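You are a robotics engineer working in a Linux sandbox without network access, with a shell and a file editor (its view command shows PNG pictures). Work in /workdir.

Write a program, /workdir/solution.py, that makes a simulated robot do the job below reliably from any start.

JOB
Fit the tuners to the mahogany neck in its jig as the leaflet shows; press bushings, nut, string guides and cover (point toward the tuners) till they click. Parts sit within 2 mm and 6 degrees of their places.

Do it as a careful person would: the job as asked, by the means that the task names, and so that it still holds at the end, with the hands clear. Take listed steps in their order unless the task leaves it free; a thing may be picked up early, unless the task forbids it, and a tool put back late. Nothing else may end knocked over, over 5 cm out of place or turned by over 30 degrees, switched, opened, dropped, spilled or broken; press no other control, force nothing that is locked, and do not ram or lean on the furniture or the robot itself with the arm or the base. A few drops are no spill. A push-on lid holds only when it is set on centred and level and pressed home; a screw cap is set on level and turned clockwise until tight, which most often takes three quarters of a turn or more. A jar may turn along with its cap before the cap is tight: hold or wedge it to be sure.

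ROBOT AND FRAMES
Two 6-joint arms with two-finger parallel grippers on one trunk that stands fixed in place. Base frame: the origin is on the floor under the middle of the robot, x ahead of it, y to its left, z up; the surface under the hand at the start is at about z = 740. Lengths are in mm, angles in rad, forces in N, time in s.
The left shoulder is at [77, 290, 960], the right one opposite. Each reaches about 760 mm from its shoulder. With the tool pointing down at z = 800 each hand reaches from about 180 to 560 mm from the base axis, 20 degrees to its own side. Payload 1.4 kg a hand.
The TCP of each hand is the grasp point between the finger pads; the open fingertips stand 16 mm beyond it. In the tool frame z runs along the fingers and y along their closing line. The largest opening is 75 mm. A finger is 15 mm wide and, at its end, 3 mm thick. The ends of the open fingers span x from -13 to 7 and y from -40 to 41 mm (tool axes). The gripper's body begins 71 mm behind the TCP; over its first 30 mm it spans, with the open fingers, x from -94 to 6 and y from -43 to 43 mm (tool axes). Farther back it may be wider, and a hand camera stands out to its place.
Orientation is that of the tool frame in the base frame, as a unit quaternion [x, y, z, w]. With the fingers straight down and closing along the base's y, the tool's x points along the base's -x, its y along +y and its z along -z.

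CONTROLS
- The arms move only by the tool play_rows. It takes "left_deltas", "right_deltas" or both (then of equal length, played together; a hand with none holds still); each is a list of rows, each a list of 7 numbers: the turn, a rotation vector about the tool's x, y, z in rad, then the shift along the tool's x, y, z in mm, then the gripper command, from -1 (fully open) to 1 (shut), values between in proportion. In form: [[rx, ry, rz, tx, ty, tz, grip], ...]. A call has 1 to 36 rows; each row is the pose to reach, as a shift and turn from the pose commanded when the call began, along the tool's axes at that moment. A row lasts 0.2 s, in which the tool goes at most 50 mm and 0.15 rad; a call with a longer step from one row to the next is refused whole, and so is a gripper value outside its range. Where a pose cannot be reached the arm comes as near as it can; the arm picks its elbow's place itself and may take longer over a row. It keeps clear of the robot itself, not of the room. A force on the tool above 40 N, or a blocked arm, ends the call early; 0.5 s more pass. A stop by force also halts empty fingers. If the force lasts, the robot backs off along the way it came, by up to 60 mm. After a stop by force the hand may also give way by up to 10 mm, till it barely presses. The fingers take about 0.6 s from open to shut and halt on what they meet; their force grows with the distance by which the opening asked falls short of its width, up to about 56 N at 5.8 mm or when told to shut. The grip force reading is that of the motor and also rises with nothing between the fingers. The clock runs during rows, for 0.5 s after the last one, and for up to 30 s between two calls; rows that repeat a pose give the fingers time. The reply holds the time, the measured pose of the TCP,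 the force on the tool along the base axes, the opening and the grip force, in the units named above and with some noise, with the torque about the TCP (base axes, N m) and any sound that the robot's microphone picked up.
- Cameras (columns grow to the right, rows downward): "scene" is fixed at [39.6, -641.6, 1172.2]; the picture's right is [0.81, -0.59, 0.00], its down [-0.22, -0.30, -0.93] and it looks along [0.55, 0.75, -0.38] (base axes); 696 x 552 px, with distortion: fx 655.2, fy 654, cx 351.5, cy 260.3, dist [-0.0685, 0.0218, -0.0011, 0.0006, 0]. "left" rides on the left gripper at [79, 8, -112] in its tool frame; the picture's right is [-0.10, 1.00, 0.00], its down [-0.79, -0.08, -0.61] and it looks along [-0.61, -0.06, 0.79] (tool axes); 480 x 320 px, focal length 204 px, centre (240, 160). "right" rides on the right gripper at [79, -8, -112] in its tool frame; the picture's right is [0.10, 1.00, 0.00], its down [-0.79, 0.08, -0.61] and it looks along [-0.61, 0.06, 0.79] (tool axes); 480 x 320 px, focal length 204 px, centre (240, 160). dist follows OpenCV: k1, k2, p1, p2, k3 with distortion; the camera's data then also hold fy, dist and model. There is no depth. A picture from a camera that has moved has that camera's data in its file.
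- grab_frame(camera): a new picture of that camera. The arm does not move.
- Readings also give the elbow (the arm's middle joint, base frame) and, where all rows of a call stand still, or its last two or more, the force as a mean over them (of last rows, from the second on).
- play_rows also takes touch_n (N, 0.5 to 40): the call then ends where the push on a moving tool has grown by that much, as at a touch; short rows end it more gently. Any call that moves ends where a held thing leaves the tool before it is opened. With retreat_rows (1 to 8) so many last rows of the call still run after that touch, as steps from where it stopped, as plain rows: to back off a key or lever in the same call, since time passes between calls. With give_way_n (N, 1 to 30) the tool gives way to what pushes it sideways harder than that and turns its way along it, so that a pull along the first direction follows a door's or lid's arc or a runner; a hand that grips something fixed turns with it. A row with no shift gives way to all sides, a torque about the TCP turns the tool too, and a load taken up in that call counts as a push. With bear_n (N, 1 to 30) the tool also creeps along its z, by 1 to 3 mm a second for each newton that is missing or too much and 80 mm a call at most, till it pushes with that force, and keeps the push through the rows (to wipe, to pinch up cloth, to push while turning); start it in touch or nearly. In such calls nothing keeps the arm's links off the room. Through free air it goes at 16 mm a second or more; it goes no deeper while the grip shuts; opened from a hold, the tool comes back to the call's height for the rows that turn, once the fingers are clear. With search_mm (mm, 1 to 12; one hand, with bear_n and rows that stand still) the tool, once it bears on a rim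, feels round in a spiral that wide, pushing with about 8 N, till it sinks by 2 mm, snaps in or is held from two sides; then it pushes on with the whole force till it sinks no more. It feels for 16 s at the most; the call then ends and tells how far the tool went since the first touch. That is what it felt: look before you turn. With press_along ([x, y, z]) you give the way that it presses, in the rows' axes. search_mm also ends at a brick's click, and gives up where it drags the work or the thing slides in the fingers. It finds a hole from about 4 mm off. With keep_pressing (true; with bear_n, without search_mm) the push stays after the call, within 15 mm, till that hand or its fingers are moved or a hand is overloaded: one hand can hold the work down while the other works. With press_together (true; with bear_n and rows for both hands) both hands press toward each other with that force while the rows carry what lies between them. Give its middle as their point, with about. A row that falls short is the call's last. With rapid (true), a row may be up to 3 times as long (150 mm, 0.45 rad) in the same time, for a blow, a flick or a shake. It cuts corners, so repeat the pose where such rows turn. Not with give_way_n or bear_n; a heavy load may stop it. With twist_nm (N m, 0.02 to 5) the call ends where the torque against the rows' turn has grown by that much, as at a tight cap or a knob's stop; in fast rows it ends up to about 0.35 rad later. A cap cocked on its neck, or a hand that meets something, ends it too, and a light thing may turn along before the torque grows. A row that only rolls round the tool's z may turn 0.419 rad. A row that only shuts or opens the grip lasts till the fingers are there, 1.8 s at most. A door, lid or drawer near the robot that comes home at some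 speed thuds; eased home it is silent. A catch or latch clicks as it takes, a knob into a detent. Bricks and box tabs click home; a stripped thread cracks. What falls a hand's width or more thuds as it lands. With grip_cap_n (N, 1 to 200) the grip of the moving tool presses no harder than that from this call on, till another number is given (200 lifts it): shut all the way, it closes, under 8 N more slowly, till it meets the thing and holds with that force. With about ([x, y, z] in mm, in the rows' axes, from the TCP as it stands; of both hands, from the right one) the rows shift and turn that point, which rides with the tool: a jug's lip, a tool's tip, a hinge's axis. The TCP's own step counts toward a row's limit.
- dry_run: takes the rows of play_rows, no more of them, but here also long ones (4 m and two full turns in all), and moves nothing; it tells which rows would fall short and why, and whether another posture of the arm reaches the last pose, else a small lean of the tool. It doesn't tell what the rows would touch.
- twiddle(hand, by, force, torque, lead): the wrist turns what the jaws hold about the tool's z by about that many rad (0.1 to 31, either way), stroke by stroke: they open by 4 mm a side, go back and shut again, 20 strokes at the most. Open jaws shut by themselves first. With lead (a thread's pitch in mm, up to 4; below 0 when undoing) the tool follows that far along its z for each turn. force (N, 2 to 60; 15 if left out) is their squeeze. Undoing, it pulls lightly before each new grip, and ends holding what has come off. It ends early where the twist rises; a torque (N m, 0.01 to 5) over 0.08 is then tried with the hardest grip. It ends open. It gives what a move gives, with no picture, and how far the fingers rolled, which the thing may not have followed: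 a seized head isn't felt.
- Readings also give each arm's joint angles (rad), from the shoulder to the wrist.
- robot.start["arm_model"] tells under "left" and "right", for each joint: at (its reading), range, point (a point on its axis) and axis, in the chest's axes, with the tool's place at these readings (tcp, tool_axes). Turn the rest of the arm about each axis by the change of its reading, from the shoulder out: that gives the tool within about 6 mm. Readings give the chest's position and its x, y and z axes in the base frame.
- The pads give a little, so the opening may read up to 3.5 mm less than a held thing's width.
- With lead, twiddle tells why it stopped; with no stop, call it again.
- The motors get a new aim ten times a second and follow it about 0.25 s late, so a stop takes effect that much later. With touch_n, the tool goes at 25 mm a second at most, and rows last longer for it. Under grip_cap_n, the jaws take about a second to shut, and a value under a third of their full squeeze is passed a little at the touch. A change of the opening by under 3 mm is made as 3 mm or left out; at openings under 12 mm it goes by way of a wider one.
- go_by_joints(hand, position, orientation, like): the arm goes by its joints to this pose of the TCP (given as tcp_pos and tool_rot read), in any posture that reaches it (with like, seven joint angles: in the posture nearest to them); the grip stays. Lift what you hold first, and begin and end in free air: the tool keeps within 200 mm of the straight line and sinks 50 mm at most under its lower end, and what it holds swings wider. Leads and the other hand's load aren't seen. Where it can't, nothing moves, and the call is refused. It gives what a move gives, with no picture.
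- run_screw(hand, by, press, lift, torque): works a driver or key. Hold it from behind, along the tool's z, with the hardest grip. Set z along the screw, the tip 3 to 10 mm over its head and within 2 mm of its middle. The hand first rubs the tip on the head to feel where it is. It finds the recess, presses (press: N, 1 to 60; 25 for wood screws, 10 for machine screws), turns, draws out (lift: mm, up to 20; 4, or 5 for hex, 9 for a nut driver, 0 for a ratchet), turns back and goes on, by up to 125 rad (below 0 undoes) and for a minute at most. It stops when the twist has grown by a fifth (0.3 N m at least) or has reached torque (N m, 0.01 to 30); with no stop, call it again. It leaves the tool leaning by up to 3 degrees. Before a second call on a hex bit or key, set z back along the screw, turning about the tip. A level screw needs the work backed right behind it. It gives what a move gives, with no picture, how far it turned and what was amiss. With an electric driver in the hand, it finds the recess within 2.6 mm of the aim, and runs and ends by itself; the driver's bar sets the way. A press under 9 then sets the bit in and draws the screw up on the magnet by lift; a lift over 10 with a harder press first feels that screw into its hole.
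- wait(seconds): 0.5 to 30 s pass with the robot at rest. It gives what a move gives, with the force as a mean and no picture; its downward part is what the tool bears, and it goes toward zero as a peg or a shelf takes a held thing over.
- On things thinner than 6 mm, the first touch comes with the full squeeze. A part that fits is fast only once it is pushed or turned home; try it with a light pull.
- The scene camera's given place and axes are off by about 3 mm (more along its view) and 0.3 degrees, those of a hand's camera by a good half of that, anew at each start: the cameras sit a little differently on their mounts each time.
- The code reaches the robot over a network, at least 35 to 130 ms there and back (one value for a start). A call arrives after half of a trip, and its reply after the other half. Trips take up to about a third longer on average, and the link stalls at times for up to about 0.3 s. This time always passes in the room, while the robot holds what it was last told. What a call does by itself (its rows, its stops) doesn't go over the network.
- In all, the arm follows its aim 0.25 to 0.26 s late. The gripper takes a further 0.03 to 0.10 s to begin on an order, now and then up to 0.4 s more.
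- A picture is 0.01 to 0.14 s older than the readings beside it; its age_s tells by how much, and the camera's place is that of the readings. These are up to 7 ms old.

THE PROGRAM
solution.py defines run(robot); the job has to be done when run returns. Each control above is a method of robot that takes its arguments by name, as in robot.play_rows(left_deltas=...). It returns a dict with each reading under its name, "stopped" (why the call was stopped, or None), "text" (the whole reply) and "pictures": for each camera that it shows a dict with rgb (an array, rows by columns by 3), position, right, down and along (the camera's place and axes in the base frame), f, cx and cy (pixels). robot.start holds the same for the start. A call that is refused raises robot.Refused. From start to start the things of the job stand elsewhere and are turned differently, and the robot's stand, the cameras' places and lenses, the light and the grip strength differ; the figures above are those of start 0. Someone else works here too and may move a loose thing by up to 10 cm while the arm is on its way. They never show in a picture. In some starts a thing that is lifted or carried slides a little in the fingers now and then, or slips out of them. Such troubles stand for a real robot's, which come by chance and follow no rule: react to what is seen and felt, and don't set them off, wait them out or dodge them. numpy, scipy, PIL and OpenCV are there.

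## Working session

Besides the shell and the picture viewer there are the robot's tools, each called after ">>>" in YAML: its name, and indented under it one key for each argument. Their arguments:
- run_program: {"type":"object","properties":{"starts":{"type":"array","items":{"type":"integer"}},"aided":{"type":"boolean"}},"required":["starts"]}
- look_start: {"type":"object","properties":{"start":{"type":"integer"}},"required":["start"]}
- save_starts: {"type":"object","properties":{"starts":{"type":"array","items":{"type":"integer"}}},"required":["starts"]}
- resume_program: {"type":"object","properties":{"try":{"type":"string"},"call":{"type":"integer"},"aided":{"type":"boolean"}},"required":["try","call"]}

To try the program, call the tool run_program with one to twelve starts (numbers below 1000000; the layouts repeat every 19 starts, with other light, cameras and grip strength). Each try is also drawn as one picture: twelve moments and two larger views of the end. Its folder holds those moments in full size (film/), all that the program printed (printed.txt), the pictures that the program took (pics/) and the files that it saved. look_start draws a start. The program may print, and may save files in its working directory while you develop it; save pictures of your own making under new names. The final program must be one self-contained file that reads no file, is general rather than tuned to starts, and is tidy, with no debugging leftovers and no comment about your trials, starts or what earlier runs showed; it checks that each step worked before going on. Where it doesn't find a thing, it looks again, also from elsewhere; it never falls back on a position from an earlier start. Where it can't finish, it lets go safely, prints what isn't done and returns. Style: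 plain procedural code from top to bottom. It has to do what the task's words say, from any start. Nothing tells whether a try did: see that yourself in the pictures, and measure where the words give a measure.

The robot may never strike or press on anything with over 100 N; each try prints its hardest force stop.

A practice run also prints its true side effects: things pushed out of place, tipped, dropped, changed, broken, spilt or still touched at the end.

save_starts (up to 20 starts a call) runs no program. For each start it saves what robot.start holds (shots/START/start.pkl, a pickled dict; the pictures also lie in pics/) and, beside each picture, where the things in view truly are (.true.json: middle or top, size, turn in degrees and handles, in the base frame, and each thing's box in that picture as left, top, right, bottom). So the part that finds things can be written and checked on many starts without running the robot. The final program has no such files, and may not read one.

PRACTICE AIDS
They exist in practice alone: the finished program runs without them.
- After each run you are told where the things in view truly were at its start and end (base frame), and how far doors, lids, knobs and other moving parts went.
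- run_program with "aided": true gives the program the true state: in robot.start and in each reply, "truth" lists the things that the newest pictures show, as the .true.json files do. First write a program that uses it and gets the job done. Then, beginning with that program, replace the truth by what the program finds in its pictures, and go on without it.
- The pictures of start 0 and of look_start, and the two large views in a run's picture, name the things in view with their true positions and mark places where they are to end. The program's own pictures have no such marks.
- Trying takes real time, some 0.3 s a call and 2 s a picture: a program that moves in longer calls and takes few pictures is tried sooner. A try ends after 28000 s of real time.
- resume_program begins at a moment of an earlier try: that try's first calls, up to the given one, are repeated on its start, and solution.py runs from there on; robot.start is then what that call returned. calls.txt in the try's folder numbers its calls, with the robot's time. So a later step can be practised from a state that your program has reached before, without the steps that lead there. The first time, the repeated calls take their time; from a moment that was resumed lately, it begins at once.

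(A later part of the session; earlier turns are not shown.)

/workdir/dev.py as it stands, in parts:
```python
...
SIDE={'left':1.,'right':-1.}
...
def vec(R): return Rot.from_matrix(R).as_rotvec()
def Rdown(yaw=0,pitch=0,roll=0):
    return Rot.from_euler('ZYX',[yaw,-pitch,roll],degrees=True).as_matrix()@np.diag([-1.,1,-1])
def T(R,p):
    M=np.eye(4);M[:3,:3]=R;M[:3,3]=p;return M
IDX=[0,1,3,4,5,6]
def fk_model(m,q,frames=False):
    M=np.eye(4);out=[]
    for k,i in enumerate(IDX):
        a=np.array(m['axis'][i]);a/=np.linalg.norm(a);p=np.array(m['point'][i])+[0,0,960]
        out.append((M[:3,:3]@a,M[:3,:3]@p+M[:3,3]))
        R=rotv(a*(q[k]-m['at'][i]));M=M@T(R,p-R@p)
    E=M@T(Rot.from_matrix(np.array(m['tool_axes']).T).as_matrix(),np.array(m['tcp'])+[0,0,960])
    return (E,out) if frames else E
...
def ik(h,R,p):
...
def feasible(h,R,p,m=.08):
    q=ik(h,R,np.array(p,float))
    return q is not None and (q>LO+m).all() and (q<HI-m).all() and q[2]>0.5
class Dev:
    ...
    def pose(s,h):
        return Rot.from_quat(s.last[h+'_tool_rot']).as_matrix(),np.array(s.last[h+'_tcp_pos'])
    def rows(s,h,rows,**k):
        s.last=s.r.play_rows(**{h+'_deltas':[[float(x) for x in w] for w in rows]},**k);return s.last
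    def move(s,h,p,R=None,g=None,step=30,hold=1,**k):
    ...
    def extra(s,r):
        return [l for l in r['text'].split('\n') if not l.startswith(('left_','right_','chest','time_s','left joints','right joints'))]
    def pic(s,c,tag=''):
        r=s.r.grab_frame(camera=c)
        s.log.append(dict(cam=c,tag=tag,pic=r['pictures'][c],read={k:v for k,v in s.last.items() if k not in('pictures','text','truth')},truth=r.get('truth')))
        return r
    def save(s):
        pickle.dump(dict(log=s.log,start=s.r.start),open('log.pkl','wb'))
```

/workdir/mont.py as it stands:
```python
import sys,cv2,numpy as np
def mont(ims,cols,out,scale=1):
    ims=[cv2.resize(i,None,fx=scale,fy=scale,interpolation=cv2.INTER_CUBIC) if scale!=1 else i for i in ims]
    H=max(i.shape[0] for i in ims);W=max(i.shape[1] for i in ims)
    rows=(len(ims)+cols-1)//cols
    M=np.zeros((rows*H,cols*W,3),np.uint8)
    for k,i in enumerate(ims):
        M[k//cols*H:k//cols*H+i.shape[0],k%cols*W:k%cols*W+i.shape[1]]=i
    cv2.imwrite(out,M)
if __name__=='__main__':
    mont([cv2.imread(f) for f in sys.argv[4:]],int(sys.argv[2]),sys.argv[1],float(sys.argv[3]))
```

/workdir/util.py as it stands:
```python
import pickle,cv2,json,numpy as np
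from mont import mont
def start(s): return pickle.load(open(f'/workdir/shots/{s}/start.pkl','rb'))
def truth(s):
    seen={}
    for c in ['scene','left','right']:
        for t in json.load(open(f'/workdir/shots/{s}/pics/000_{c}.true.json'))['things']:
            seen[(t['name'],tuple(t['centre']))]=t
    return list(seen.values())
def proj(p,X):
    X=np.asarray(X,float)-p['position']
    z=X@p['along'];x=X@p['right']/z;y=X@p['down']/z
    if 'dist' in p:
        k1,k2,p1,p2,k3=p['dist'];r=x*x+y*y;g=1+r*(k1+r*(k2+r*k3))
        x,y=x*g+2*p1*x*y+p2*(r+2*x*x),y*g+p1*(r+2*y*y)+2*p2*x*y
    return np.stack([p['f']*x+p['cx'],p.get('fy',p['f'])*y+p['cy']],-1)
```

```bash
cd /workdir; cat > km2.py <<'E'
from ba2 import *
D=pickle.load(open('km.pkl','rb'))
def twist(a,p,c): return np.r_[a,np.cross(a,c-p)]   # world rot, shift at point c
def feats(e,prev):
    E,ax=fk_model(e['m'],e['q'],True);c=e['Tr'][:3,3];R=e['Tr'][:3,:3]
    J=np.array([twist(a,p,c) for a,p in ax]).T
    # gravity torque: point masses
    pts=[p for a,p in ax];W=c+R@[-43,0,-167.]
    ms=[(1,1.2,(pts[1]+pts[2])/2),(2,1.,(pts[2]+pts[3])/2),(3,.45,(pts[3]+W)/2),(4,.4,W+R@[0,0,20.]),(5,.7,c+R@[-35,0,-90.])]
    tau=np.array([sum(np.dot(np.cross(x-p,[0,0,-9.81e-3*m]),a) for k,m,x in ms if k>=j) for j,(a,p) in enumerate(ax)])
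    sg=np.sign(e['q']-prev)
    F={'off':(J,[.03]*6),'grav':((J*tau)[:,1:5],[.01,.01,.03,.03]),'back':(J*sg,[.005]*6),'gain':(J*(e['q']-[0,.6,1.4,1,1.57,0]),[.01]*6),
       'mount':(np.block([[R,0*R],[0*R,R]]),[.01]*3+[3]*3),
       'base':(np.array([twist(a,pts[0],c) for a in np.eye(3)]+[np.r_[0,0,0,a] for a in np.eye(3)]).T,[.01]*3+[5]*3),
       'sgn':((J*np.tanh(tau/.1))[:,3:5],[.01]*2),
       'len':(np.array([np.r_[0,0,0,(b-a)/np.linalg.norm(b-a)] for a,b in((pts[1],pts[2]),(pts[2],pts[3]),(pts[3],W))]).T,[2]*3)}
    return F,tau
def run(keys,show=False):
  allr=[]
  for s in D:
    for h,L in D[s].items():
        A=[];y=[];Hs=[];prev=L[0]['q']*0
        for e in L:
            F,tau=feats(e,prev);prev=e['q']
            Tt=e['M']@np.linalg.inv(e['M0'])@e['Tr']
            yy=np.r_[vec(Tt[:3,:3]@e['Tr'][:3,:3].T),Tt[:3,3]-e['Tr'][:3,3]]
            Rc=e['M'][:3,:3];d=e['M'][:3,3]-Tt[:3,3];B=np.block([[Rc.T,np.zeros((3,3))],[-np.cross(np.eye(3),d),np.eye(3)]])
            B[3:,:3]=np.array([np.cross(a,d) for a in np.eye(3)]).T
            Cm=np.linalg.inv(B.T@e['H']@B+1e-9*np.eye(6))
            if e['n']<100: continue
            A.append(np.hstack([F[k][0] for k in keys]));y.append(yy);Hs.append(Cm)
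        sd=np.concatenate([F[k][1] for k in keys]);w=np.ones(len(A))
        for it in range(5):
            Wi=[np.linalg.inv(c+np.diag([.002**2]*3+[.4**2]*3)) for c in Hs]
            x=np.linalg.solve(sum(ww*a.T@W@a for ww,a,W in zip(w,A,Wi))+np.diag(1/sd**2),sum(ww*a.T@W@yy for ww,a,W,yy in zip(w,A,Wi,y)))
            r=np.array([yy-a@x for a,yy in zip(A,y)]);w=np.array([1/(1+rr@W@rr/20) for rr,W in zip(r,Wi)])
        good=np.array([np.sqrt(np.diag(c))[3:].max()<.4 for c in Hs]);allr.append(r[good])
        if show: print(s,h,good.sum(),np.round(x*np.where(sd<.5,57.3,1),2))
  r=np.vstack(allr);print(keys,len(r),np.median(abs(r),0)*1.48*np.r_[[57.3]*3,[1]*3])
if __name__=='__main__':
  for k in (['off'],['off','mount'],['off','mount','base'],['off','mount','base','grav'],['off','mount','base','back'],['off','mount','base','gain'],['off','mount','base','grav','back'],['off','mount','base','grav','back','sgn'],['off','mount','base','grav','back','sgn','gain','len']): run(k)
  run(['off','grav','back','mount','base'],True)
E
python3 km2.py
```

```text
['off'] 91 [0.28 0.3  0.23 1.74 1.62 1.22]
['off', 'mount'] 91 [0.3  0.3  0.22 1.17 1.45 0.94]
['off', 'mount', 'base'] 91 [0.17 0.19 0.2  0.8  1.3  0.33]
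['off', 'mount', 'base', 'grav'] 91 [0.1  0.17 0.2  0.68 0.98 0.33]
['off', 'mount', 'base', 'back'] 91 [0.14 0.18 0.06 0.49 0.52 0.29]
['off', 'mount', 'base', 'gain'] 91 [0.13 0.18 0.16 0.59 0.95 0.35]
['off', 'mount', 'base', 'grav', 'back'] 91 [0.09 0.16 0.05 0.4  0.38 0.29]
['off', 'mount', 'base', 'grav', 'back', 'sgn'] 91 [0.09 0.16 0.05 0.4  0.4  0.28]
['off', 'mount', 'base', 'grav', 'back', 'sgn', 'gain', 'len'] 91 [0.08 0.14 0.04 0.41 0.32 0.26]
0 left 4 [ 0.18  0.79 -0.11 -1.61  1.99 -2.07  0.02  0.06  0.57  1.02 -0.13 -0.02  0.   -0.   -0.05 -0.05  0.02 -0.05  0.19 -0.16  1.66 -0.95 -0.03 -1.53 -0.02 -5.34
 -8.19 -0.33]
0 right 21 [ 0.57  0.19  0.14 -0.57  1.09  1.85  0.04  0.01  0.55  0.82 -0.15 -0.02 -0.01 -0.01 -0.07 -0.06 -0.09 -0.04  0.21  0.37 -0.9  -1.03 -0.11 -0.76  0.06  2.3
 -3.08  1.27]
1 left 11 [ 0.2  -0.01 -0.28 -1.42  1.72  0.75  0.05  0.08  0.55  1.21 -0.15 -0.02 -0.01 -0.05 -0.05 -0.04 -0.1   0.12 -0.06  1.3   0.02 -0.92 -0.14 -0.87 -0.02 -3.87
 -3.15 -0.53]
1 right 19 [ 0.28  0.17 -0.1  -1.09 -0.02  2.47  0.03  0.03  0.64  0.55 -0.18 -0.02  0.   -0.04 -0.09 -0.06  0.16  0.03  0.24  0.42  0.78 -0.84 -0.03 -0.76  0.03 -0.4
 -4.75  0.08]
2 left 4 [-0.72  0.59 -0.41 -2.1  -1.83 -1.69  0.01  0.16  0.41  0.98 -0.14 -0.05 -0.03  0.01 -0.06 -0.04  0.06  0.12  0.17 -1.    1.67 -0.4   0.07 -0.71  0.08 -5.56
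 -2.04  1.69]
2 right 15 [ 0.36 -0.62  0.65 -3.85  1.43 -1.21  0.06  0.02  0.48  1.32 -0.13 -0.04 -0.03 -0.02 -0.03 -0.05  0.1   0.02 -0.19 -0.01  1.1   1.02  0.11 -0.8   0.04 -9.53
  1.19  1.43]
9 left 5 [-0.18 -0.25 -0.32  3.57 -1.19  0.98  0.05  0.    0.44  1.02 -0.16 -0.07 -0.02 -0.04 -0.03 -0.04  0.06 -0.06 -0.11 -1.37  0.85 -0.12 -0.09 -0.59  0.02 13.53
  3.46 -6.04]
9 right 12 [-0.3   0.75  0.16 -0.43  0.17 -3.15  0.02  0.08  0.41  1.   -0.13 -0.05 -0.02 -0.01 -0.03 -0.04  0.1   0.02 -0.38  1.44  1.13 -2.88  0.   -1.12 -0.03 -1.56
  4.1   1.64]
['off', 'grav', 'back', 'mount', 'base'] 91 [0.09 0.16 0.05 0.4  0.38 0.29]
```

```bash
cd /workdir
cat > solution.py <<'E'
import sys; sys.path.insert(0,'/workdir')
from dev import *
def run(robot):
    D=Dev(robot)
    tr=robot.start['truth']
    park={'left':[250,480,980],'right':[250,-520,980]}
    for h in SIDE: D.move(h,park[h],Rdown(20*SIDE[h]),g=1)
    D.pic('scene');r=D.pic('scene')
    n=[t for t in tr if 'neck' in t['name']][0]['centre']
    def look(h,P,az,pitch,zt,tag):
        R=Rdown(az,pitch);d=R@[-.16,0,1];cam=R@[79,8*SIDE[h],-112]
        zc=zt+(R@[0,0,-16])[2]+cam[2];c=np.array(P)-d*(P[2]-zc)/d[2];p=c-cam
        if not feasible(h,R,p) or not feasible(h,R,p+[0,0,50]) or p[0]<270: return
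        tip=p+R@[0,0,16]
        if zt<800 and tip[0]>n[0]-60: return
        D.move(h,D.pose(h)[1]*[1,1,0]+[0,0,max(p[2]+45,D.pose(h)[1][2])]);D.move(h,p+[0,0,45],R);D.move(h,p,R,hold=2);D.pic(h,tag)
    for h in SIDE:
        seen=set()
        for t in sorted(tr,key=lambda t:-t['centre'][1]*SIDE[h]):
            key=(t['name'],t['tilt']//15)
            if 'neck' in t['name'] or key in seen or (h=='right')!=('side' in t['name']): continue
            seen.add(key)
            for az,pitch in ((-75,42),(-35,42),(0,42),(35,42),(75,42),(0,5)):
                look(h,t['centre'],az,pitch,772 if h=='left' else 800,t['name'])
        if h=='left':
            for dy in (-215,-180):
              for az,pitch in ((-75,42),(-45,42),(-15,42),(15,42),(-30,20)): look(h,[n[0],n[1]+dy,780],az,pitch,806,'neck')
            for az,pitch in ((-35,55),(0,55),(35,55)): look(h,[n[0],n[1]+20,780],az,pitch,815,'neck')
        else:
            for az,pitch in ((0,42),(35,42),(75,42),(35,10)): look(h,[n[0]-125,n[1]-240,765],az,pitch,803,'nest')
            for az,pitch in ((0,42),(35,42),(75,42)): look(h,[n[0],n[1]-260,780],az,pitch,806,'neck')
        D.move(h,D.pose(h)[1]*[1,1,0]+[0,0,880]);D.move(h,park[h],Rdown(20*SIDE[h]))
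    D.save()
E
```

```text
(no output)
```

>>> run_program:
  starts: [0,17,10]
  aided: true

```text
start 0: the program ran to its end; ended at 258 s after 196 calls; force stops 0; side effects: none; picture: runs/005_start0/film.png
truly, at the start (base frame, mm): mahogany neck middle [605.0, 210.0, 777.0], turned -89.0 degrees; bass side tuner middle [390.0, -178.0, 767.0], turned -9.0 degrees; bass side tuner middle [501.0, -172.0, 767.0], turned 24.0 degrees; bass side tuner middle [565.0, -140.0, 767.0], turned -104.0 degrees; treble side tuner middle [362.0, -264.0, 767.0], turned -27.0 degrees; treble side tuner middle [474.0, -252.0, 767.0], turned -153.0 degrees; treble side tuner middle [578.0, -270.0, 767.0], turned 39.0 degrees; tuner bushing middle [352.0, 190.0, 753.0], turned 86.0 degrees; tuner bushing middle [398.0, 351.0, 744.0], turned 168.0 degrees; tuner bushing middle [396.0, -75.0, 744.0], turned -90.0 degrees; tuner bushing middle [382.0, 43.0, 753.0], turned 158.0 degrees; tuner bushing middle [392.0, 246.0, 746.0], turned 94.0 degrees; tuner bushing middle [375.0, -12.0, 753.0], turned -56.0 degrees; bone nut middle [395.0, 410.0, 742.0], turned 178.0 degrees; truss rod cover middle [332.0, 259.0, 751.0], turned 0.0 degrees; string guide middle [317.0, 328.0, 744.0], turned 25.0 degrees
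truly, at the end (base frame, mm): mahogany neck middle [605.0, 210.0, 777.0], turned -89.0 degrees; bass side tuner middle [390.0, -178.0, 767.0], turned -9.0 degrees; bass side tuner middle [534.0, -212.0, 767.0], turned 25.0 degrees; bass side tuner middle [565.0, -140.0, 767.0], turned -104.0 degrees; treble side tuner middle [362.0, -264.0, 767.0], turned -27.0 degrees; treble side tuner middle [474.0, -252.0, 767.0], turned -153.0 degrees; treble side tuner middle [578.0, -270.0, 767.0], turned 39.0 degrees; tuner bushing middle [352.0, 190.0, 753.0], turned 86.0 degrees; tuner bushing middle [398.0, 351.0, 744.0], turned 168.0 degrees; tuner bushing middle [396.0, -75.0, 744.0], turned -90.0 degrees; tuner bushing middle [382.0, 43.0, 753.0], turned 158.0 degrees; tuner bushing middle [392.0, 246.0, 746.0], turned 94.0 degrees; tuner bushing middle [375.0, -12.0, 753.0], turned -56.0 degrees; bone nut middle [395.0, 410.0, 742.0], turned 178.0 degrees; truss rod cover middle [332.0, 259.0, 751.0], turned 0.0 degrees; string guide middle [317.0, 328.0, 744.0], turned 25.0 degrees
!! left [647.3  194.   869.18] [641.9 195.4 843.7] None []
!! left [652.09 222.   824.18] [658.  220.7 847.3] None []
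!! left [658.   220.7  869.18] [650.8 222.  841.2] None []
!! left [648.16 250.46 869.18] [652.8 250.7 892. ] None []
!! left [651.6 250.7 880. ] [645.9 251.9 858.5] None []
!! right [ 618.9  -285.1   856.89] [ 610.7 -287.5  830.3] None []
!! right [ 618.41 -262.    811.89] [ 625.1 -260.7  831.6] None []
!! right [ 625.1  -260.7   856.89] [ 616. -262.  829.] None []
!! right [ 606.51 -240.27  811.89] [ 612.  -239.4  831.6] None []
!! right [ 612.   -239.4   856.89] [ 604.3 -239.3  831.1] None []
!! right [ 582.6  -229.5   856.89] [ 577.4 -230.4  835.7] None []
!! right [521.9  -19.6  859.89] [515.  -25.  835.5] None []
!! right [506.    -0.5  859.89] [499.4  -6.4 837.2] None []

start 17: the program ran to its end; ended at 299 s after 240 calls; force stops 0; side effects: none; picture: runs/005_start17/film.png
truly, at the start (base frame, mm): mahogany neck middle [559.0, 180.0, 777.0], turned -91.0 degrees; bass side tuner middle [374.0, -231.0, 767.0], turned -157.0 degrees; bass side tuner middle [472.0, -278.0, 767.0], turned 7.0 degrees; bass side tuner middle [614.0, -215.0, 758.0], turned -48.0 degrees; treble side tuner middle [327.0, -366.0, 753.0], turned 75.0 degrees; treble side tuner middle [417.0, -313.0, 767.0], turned -178.0 degrees; treble side tuner middle [591.0, -283.0, 762.0], turned -45.0 degrees; tuner bushing middle [296.0, 135.0, 753.0], turned -125.0 degrees; tuner bushing middle [346.0, 216.0, 744.0], turned -10.0 degrees; tuner bushing middle [327.0, 12.0, 753.0], turned -87.0 degrees; tuner bushing middle [321.0, 76.0, 753.0], turned -39.0 degrees; tuner bushing middle [293.0, -150.0, 744.0], turned 24.0 degrees; tuner bushing middle [301.0, -41.0, 753.0], turned 164.0 degrees; bone nut middle [281.0, 372.0, 749.0], turned 180.0 degrees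; truss rod cover middle [294.0, 225.0, 754.0], turned -87.0 degrees; string guide middle [351.0, 105.0, 748.0], turned -4.0 degrees
truly, at the end (base frame, mm): mahogany neck middle [559.0, 180.0, 777.0], turned -91.0 degrees; bass side tuner middle [374.0, -231.0, 767.0], turned -157.0 degrees; bass side tuner middle [472.0, -278.0, 767.0], turned 7.0 degrees; bass side tuner middle [614.0, -215.0, 758.0], turned -48.0 degrees; treble side tuner middle [327.0, -366.0, 753.0], turned 75.0 degrees; treble side tuner middle [417.0, -313.0, 767.0], turned -178.0 degrees; treble side tuner middle [591.0, -283.0, 762.0], turned -45.0 degrees; tuner bushing middle [296.0, 135.0, 753.0], turned -125.0 degrees; tuner bushing middle [346.0, 216.0, 744.0], turned -10.0 degrees; tuner bushing middle [327.0, 12.0, 753.0], turned -87.0 degrees; tuner bushing middle [321.0, 76.0, 753.0], turned -39.0 degrees; tuner bushing middle [293.0, -150.0, 744.0], turned 24.0 degrees; tuner bushing middle [301.0, -41.0, 753.0], turned 164.0 degrees; truss rod cover middle [294.0, 225.0, 754.0], turned -87.0 degrees; string guide middle [351.0, 105.0, 748.0], turned -4.0 degrees; string guide middle [265.0, 113.0, 744.0], turned 5.0 degrees
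!! left [563.98 -49.48 862.89] [569.9 -54.1 883.8] None []
!! left [604.34 -20.43 862.89] [608.6 -22.9 885.1] None []
!! left [596.4  165.8  869.18] [588.  167.7 842. ] None []
!! left [606.09 192.   824.18] [614.3 187.9 843.1] None []
!! left [614.3  187.9  869.18] [605.7 190.1 842.5] None []
!! left [602.16 220.46 869.18] [605.6 221.1 891.8] None []
!! left [604.2 218.2 880. ] [598.8 220.7 860.1] None []
!! right [ 630.8  -296.2   856.89] [ 622.6 -296.4  831.4] None []
!! right [ 629.2  -272.3   856.89] [ 619.7 -273.9  828.8] None []
!! right [ 617.4  -258.5   856.89] [ 613.  -258.9  832.5] None []
!! right [ 595.9  -246.5   856.89] [ 588.1 -246.7  832.7] None []
!! right [ 525.7  -270.    859.89] [ 518.9 -269.1  839.1] None []
!! right [613.3  -68.   862.89] [605.8 -74.7 833.9] None []
!! right [594.62 -45.29 817.89] [602.6 -42.9 844.5] None []
!! right [602.6  -42.9  862.89] [597.8 -46.  843.2] None []
!! right [565.4 -30.7 880. ] [560.1 -31.  856. ] None []

start 10: the program ran to its end; ended at 308 s after 228 calls; force stops 0; side effects: none; picture: runs/005_start10/film.png
truly, at the start (base frame, mm): mahogany neck middle [586.0, 201.0, 777.0], turned -91.0 degrees; bass side tuner middle [353.0, -155.0, 767.0], turned -130.0 degrees; bass side tuner middle [454.0, -129.0, 767.0], turned 85.0 degrees; bass side tuner middle [547.0, -187.0, 767.0], turned 145.0 degrees; treble side tuner middle [366.0, -299.0, 762.0], turned -165.0 degrees; treble side tuner middle [435.0, -274.0, 767.0], turned -166.0 degrees; treble side tuner middle [528.0, -287.0, 766.0], turned -59.0 degrees; tuner bushing middle [300.0, 267.0, 753.0], turned 89.0 degrees; tuner bushing middle [292.0, 128.0, 753.0], turned -172.0 degrees; tuner bushing middle [344.0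, 229.0, 744.0], turned -86.0 degrees; tuner bushing middle [346.0, -18.0, 744.0], turned 37.0 degrees; tuner bushing middle [292.0, -84.0, 753.0], turned 143.0 degrees; tuner bushing middle [277.0, -29.0, 744.0], turned 161.0 degrees; bone nut middle [353.0, 394.0, 742.0], turned -57.0 degrees; truss rod cover middle [278.0, 316.0, 745.0], turned -70.0 degrees; string guide middle [349.0, 345.0, 744.0], turned 59.0 degrees
truly, at the end (base frame, mm): mahogany neck middle [586.0, 201.0, 777.0], turned -91.0 degrees; bass side tuner middle [353.0, -155.0, 767.0], turned -130.0 degrees; bass side tuner middle [454.0, -129.0, 767.0], turned 85.0 degrees; bass side tuner middle [547.0, -187.0, 767.0], turned 145.0 degrees; treble side tuner middle [366.0, -299.0, 762.0], turned -165.0 degrees; treble side tuner middle [435.0, -274.0, 767.0], turned -166.0 degrees; treble side tuner middle [528.0, -287.0, 766.0], turned -59.0 degrees; tuner bushing middle [300.0, 267.0, 753.0], turned 89.0 degrees; tuner bushing middle [292.0, 128.0, 753.0], turned -172.0 degrees; tuner bushing middle [344.0, 229.0, 744.0], turned -86.0 degrees; tuner bushing middle [346.0, -18.0, 744.0], turned 37.0 degrees; tuner bushing middle [292.0, -84.0, 753.0], turned 143.0 degrees; tuner bushing middle [277.0, -29.0, 744.0], turned 161.0 degrees; bone nut middle [370.0, 427.0, 742.0], turned -8.0 degrees; truss rod cover middle [278.0, 316.0, 745.0], turned -70.0 degrees; fittings board middle [312.0, 170.0, 748.0], turned -90.0 degrees
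!! left [622.9  187.   869.18] [614.1 187.9 845.8] None ['head pan, tilt: [-0.031, 1.054]']
!! left [638.3  212.8  869.18] [631.7 214.3 844.3] None ['head pan, tilt: [-0.031, 1.054]']
!! left [630.2 240.1 880. ] [624.5 241.3 859.2] None ['head pan, tilt: [-0.031, 1.054]']
!! right [ 568.6  -300.9   856.89] [ 562.2 -303.4  835.9] None ['head pan, tilt: [-0.031, 1.054]']
!! right [ 561.3  -258.    856.89] [ 554.2 -258.2  837.6] None ['head pan, tilt: [-0.031, 1.054]']
!! right [ 590.4  -202.6   856.89] [ 581.9 -205.7  831.4] None ['head pan, tilt: [-0.031, 1.054]']
!! right [ 592.1  -177.    856.89] [ 583.5 -180.2  829.6] None ['head pan, tilt: [-0.031, 1.054]']
!! right [ 579.9  -156.9   856.89] [ 573.3 -159.   834.4] None ['head pan, tilt: [-0.031, 1.054]']
!! right [ 552.3  -144.8   859.89] [ 546.7 -145.7  839.4] None ['head pan, tilt: [-0.031, 1.054]']
!! right [496.7  -30.8  859.89] [492.1 -33.4 840.5] None ['head pan, tilt: [-0.031, 1.054]']
!! right [488.8   -9.1  859.89] [482.7 -13.4 841.1] None ['head pan, tilt: [-0.031, 1.054]']
!! right [625.7 -23.5 880. ] [622.1 -24.3 858.7] None ['head pan, tilt: [-0.031, 1.054]']
```

```bash
cd /workdir; cat > t.py <<'E'
from util import *
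for nm,tags in (('a',['bone nut','truss rod cover']),('b',['string guide','tuner bushing'])):
  ims=[]
  for s in (0,17,10):
    L=pickle.load(open(f'runs/005_start{s}/log.pkl','rb'))['log']
    for e in L:
        if e['tag'] in tags:
            w=90 if nm=='a' else 60
            im=e['pic']['rgb'][:,:,::-1][:130 if nm=='a' else 110,240-w:240+w].copy();ims.append(im)
  print(len(ims))
  mont(ims[:30 if nm=='a' else 40],5 if nm=='a' else 8,f'v/{nm}.png',2)
E
python3 t.py
```

```text
36
41
```

View /workdir/v/a.png

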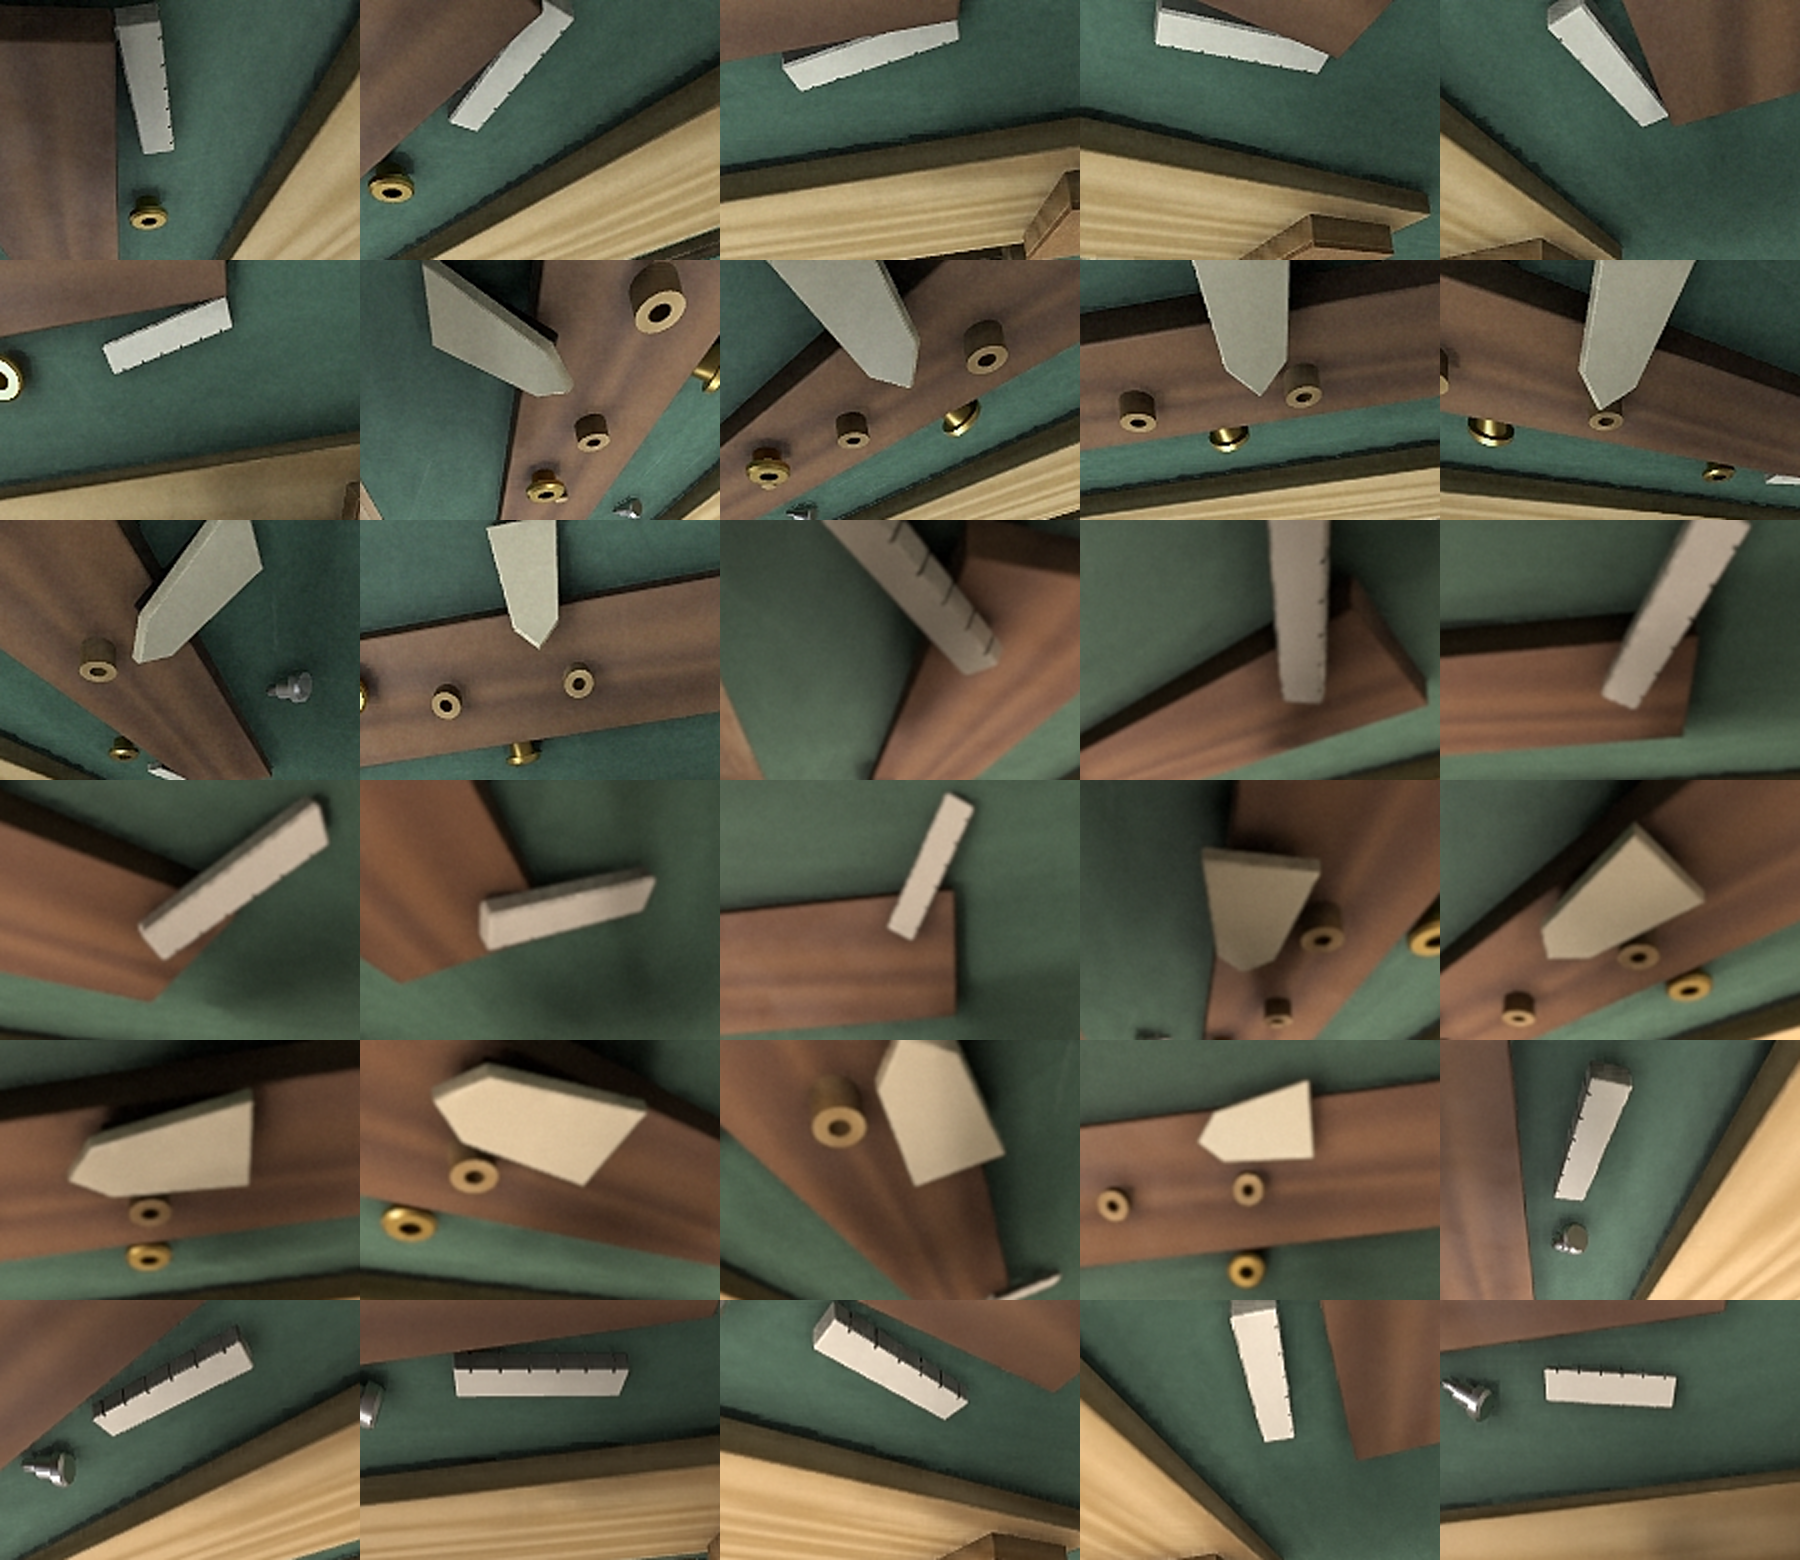

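View /workdir/v/b.png

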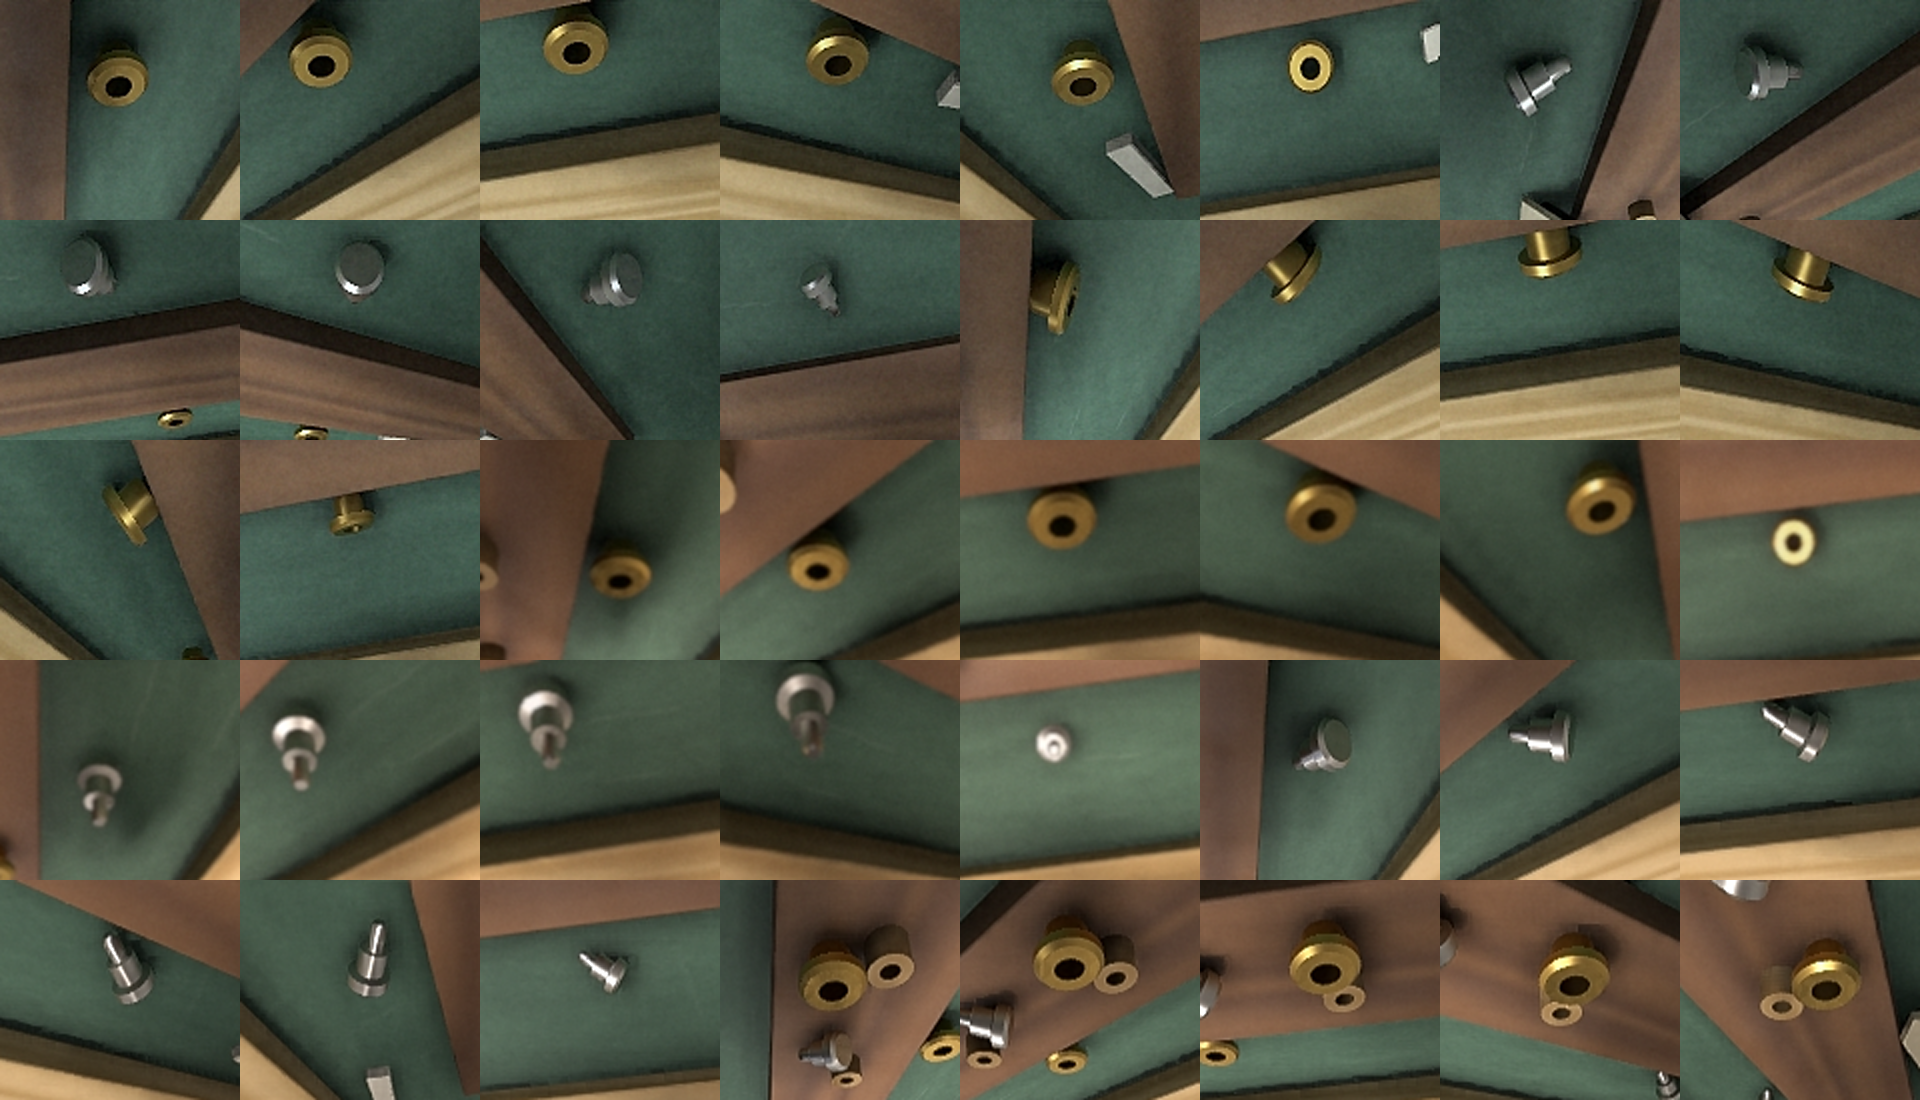

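```bash
cd /workdir; cat > t.py <<'E'
from util import *
ims=[];im2=[]
for s in (0,17,10):
    L=pickle.load(open(f'runs/005_start{s}/log.pkl','rb'))['log']
    for k,e in enumerate(L):
        im=e['pic']['rgb'][:,:,::-1]
        if 'side' in e['tag'] and s!=0: ims.append(im[:130,150:330].copy())
        if e['tag'] in('neck','nest') and s!=17:
            i=im[:150,90:390].copy();cv2.putText(i,f'{s}:{k}',(0,12),0,.4,(0,255,255));im2.append(i)
print(len(ims),len(im2))
mont(ims[2::2][:15],5,'v/a.png',2);mont(im2[::2][:15],3,'v/b.png',2)
E
python3 t.py
```

```text
44 15
```

View /workdir/v/a.png

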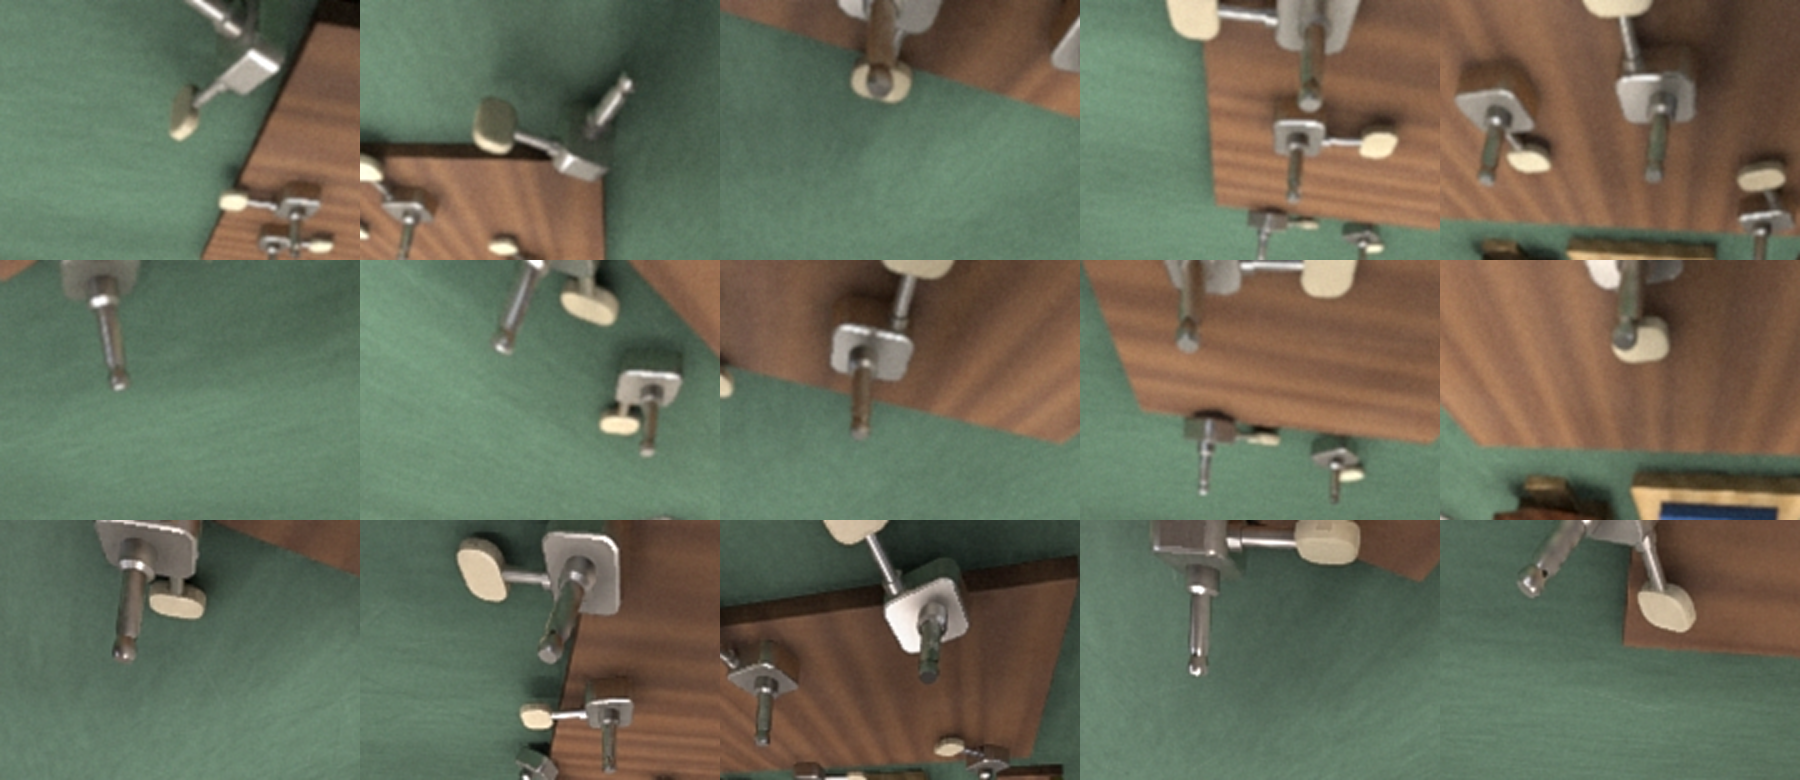

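View /workdir/v/b.png

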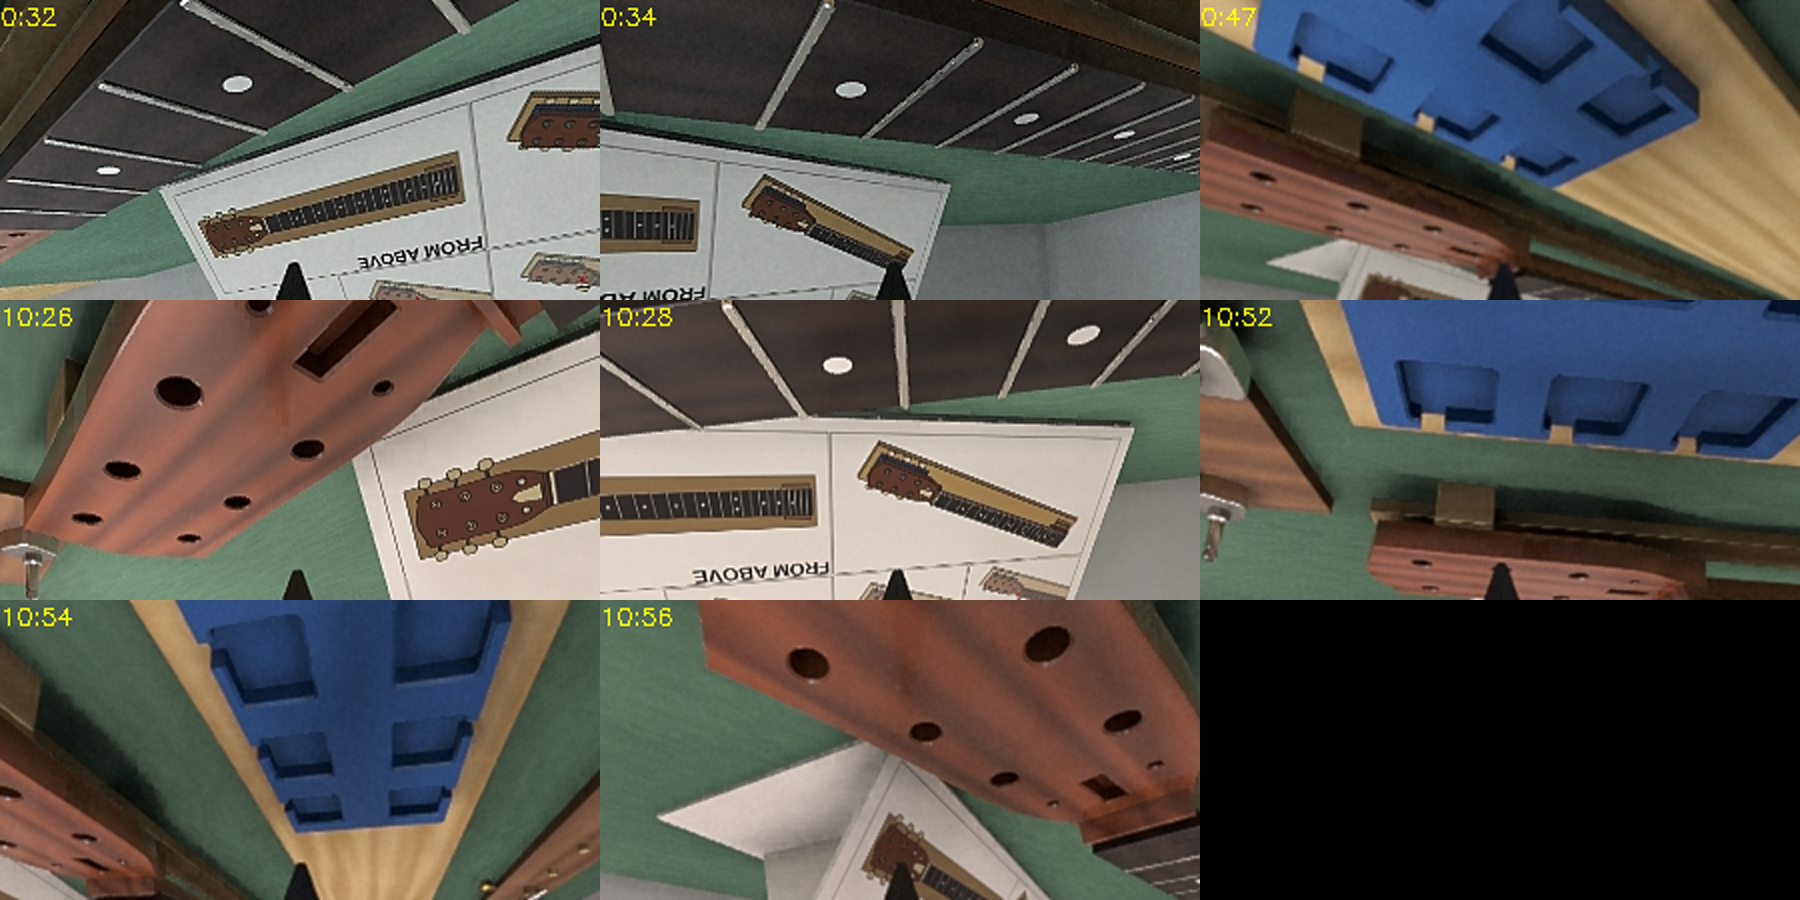

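```bash
cd /workdir
cat > solution.py <<'E'
import sys; sys.path.insert(0,'/workdir')
from dev import *
def run(robot):
    D=Dev(robot);m=robot.start['arm_model'];out=[]
    D.move('left',[250,480,980],Rdown(20))
    h='right'
    rng=np.random.default_rng(1)
    for p,a in (([350,-250,860],(0,0)),([560,-50,860],(25,25)),([680,-250,860],(10,35))):
        R=Rdown(*a)
        D.last=r=robot.go_by_joints(hand=h,position=p,orientation=list(Rot.from_matrix(R).as_quat()));print(D.extra(r))
        C=T(R,p);q0=ik(h,R,np.array(p,float))
        def go(q,tag,hold=0):
            nonlocal C
            E=fk_model(m[h],q);d=np.linalg.inv(C)@E
            r=D.rows(h,[[*vec(d[:3,:3]),*d[:3,3],-1]]*(1+hold));C=E
            Rm,pm=D.pose(h)
            out.append((tag,q.copy(),np.array(r[h+'_joint angles'])[IDX],E,T(Rm,pm),np.r_[r[h+'_ft_force'],r[h+'_moment']],r['time_s']))
        q=q0.copy();sg=np.array([1,1,-1,1,1,1])*np.array([1,-1,-1,1,1,1])
        for d,n in ((.005,14),(-.005,26),(.005,22)):
            for k in range(n): q=q+d*sg;go(q,'step')
            for k in range(3): go(q,'wait',4)
        for d in (-.04,.04,-.04,.02,.02):
            for k in range(2): q=q+d*sg;go(q,'big')
            go(q,'wait',4)
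    print(robot.dry_run(right_deltas=[[0,0,0,0,0,-10,-1]])['text'])
    print(robot.dry_run(right_deltas=[[0,0,0,-400,0,-10,-1]]))
    pickle.dump(out,open('fr.pkl','wb'))
E
```

```text
(no output)
```

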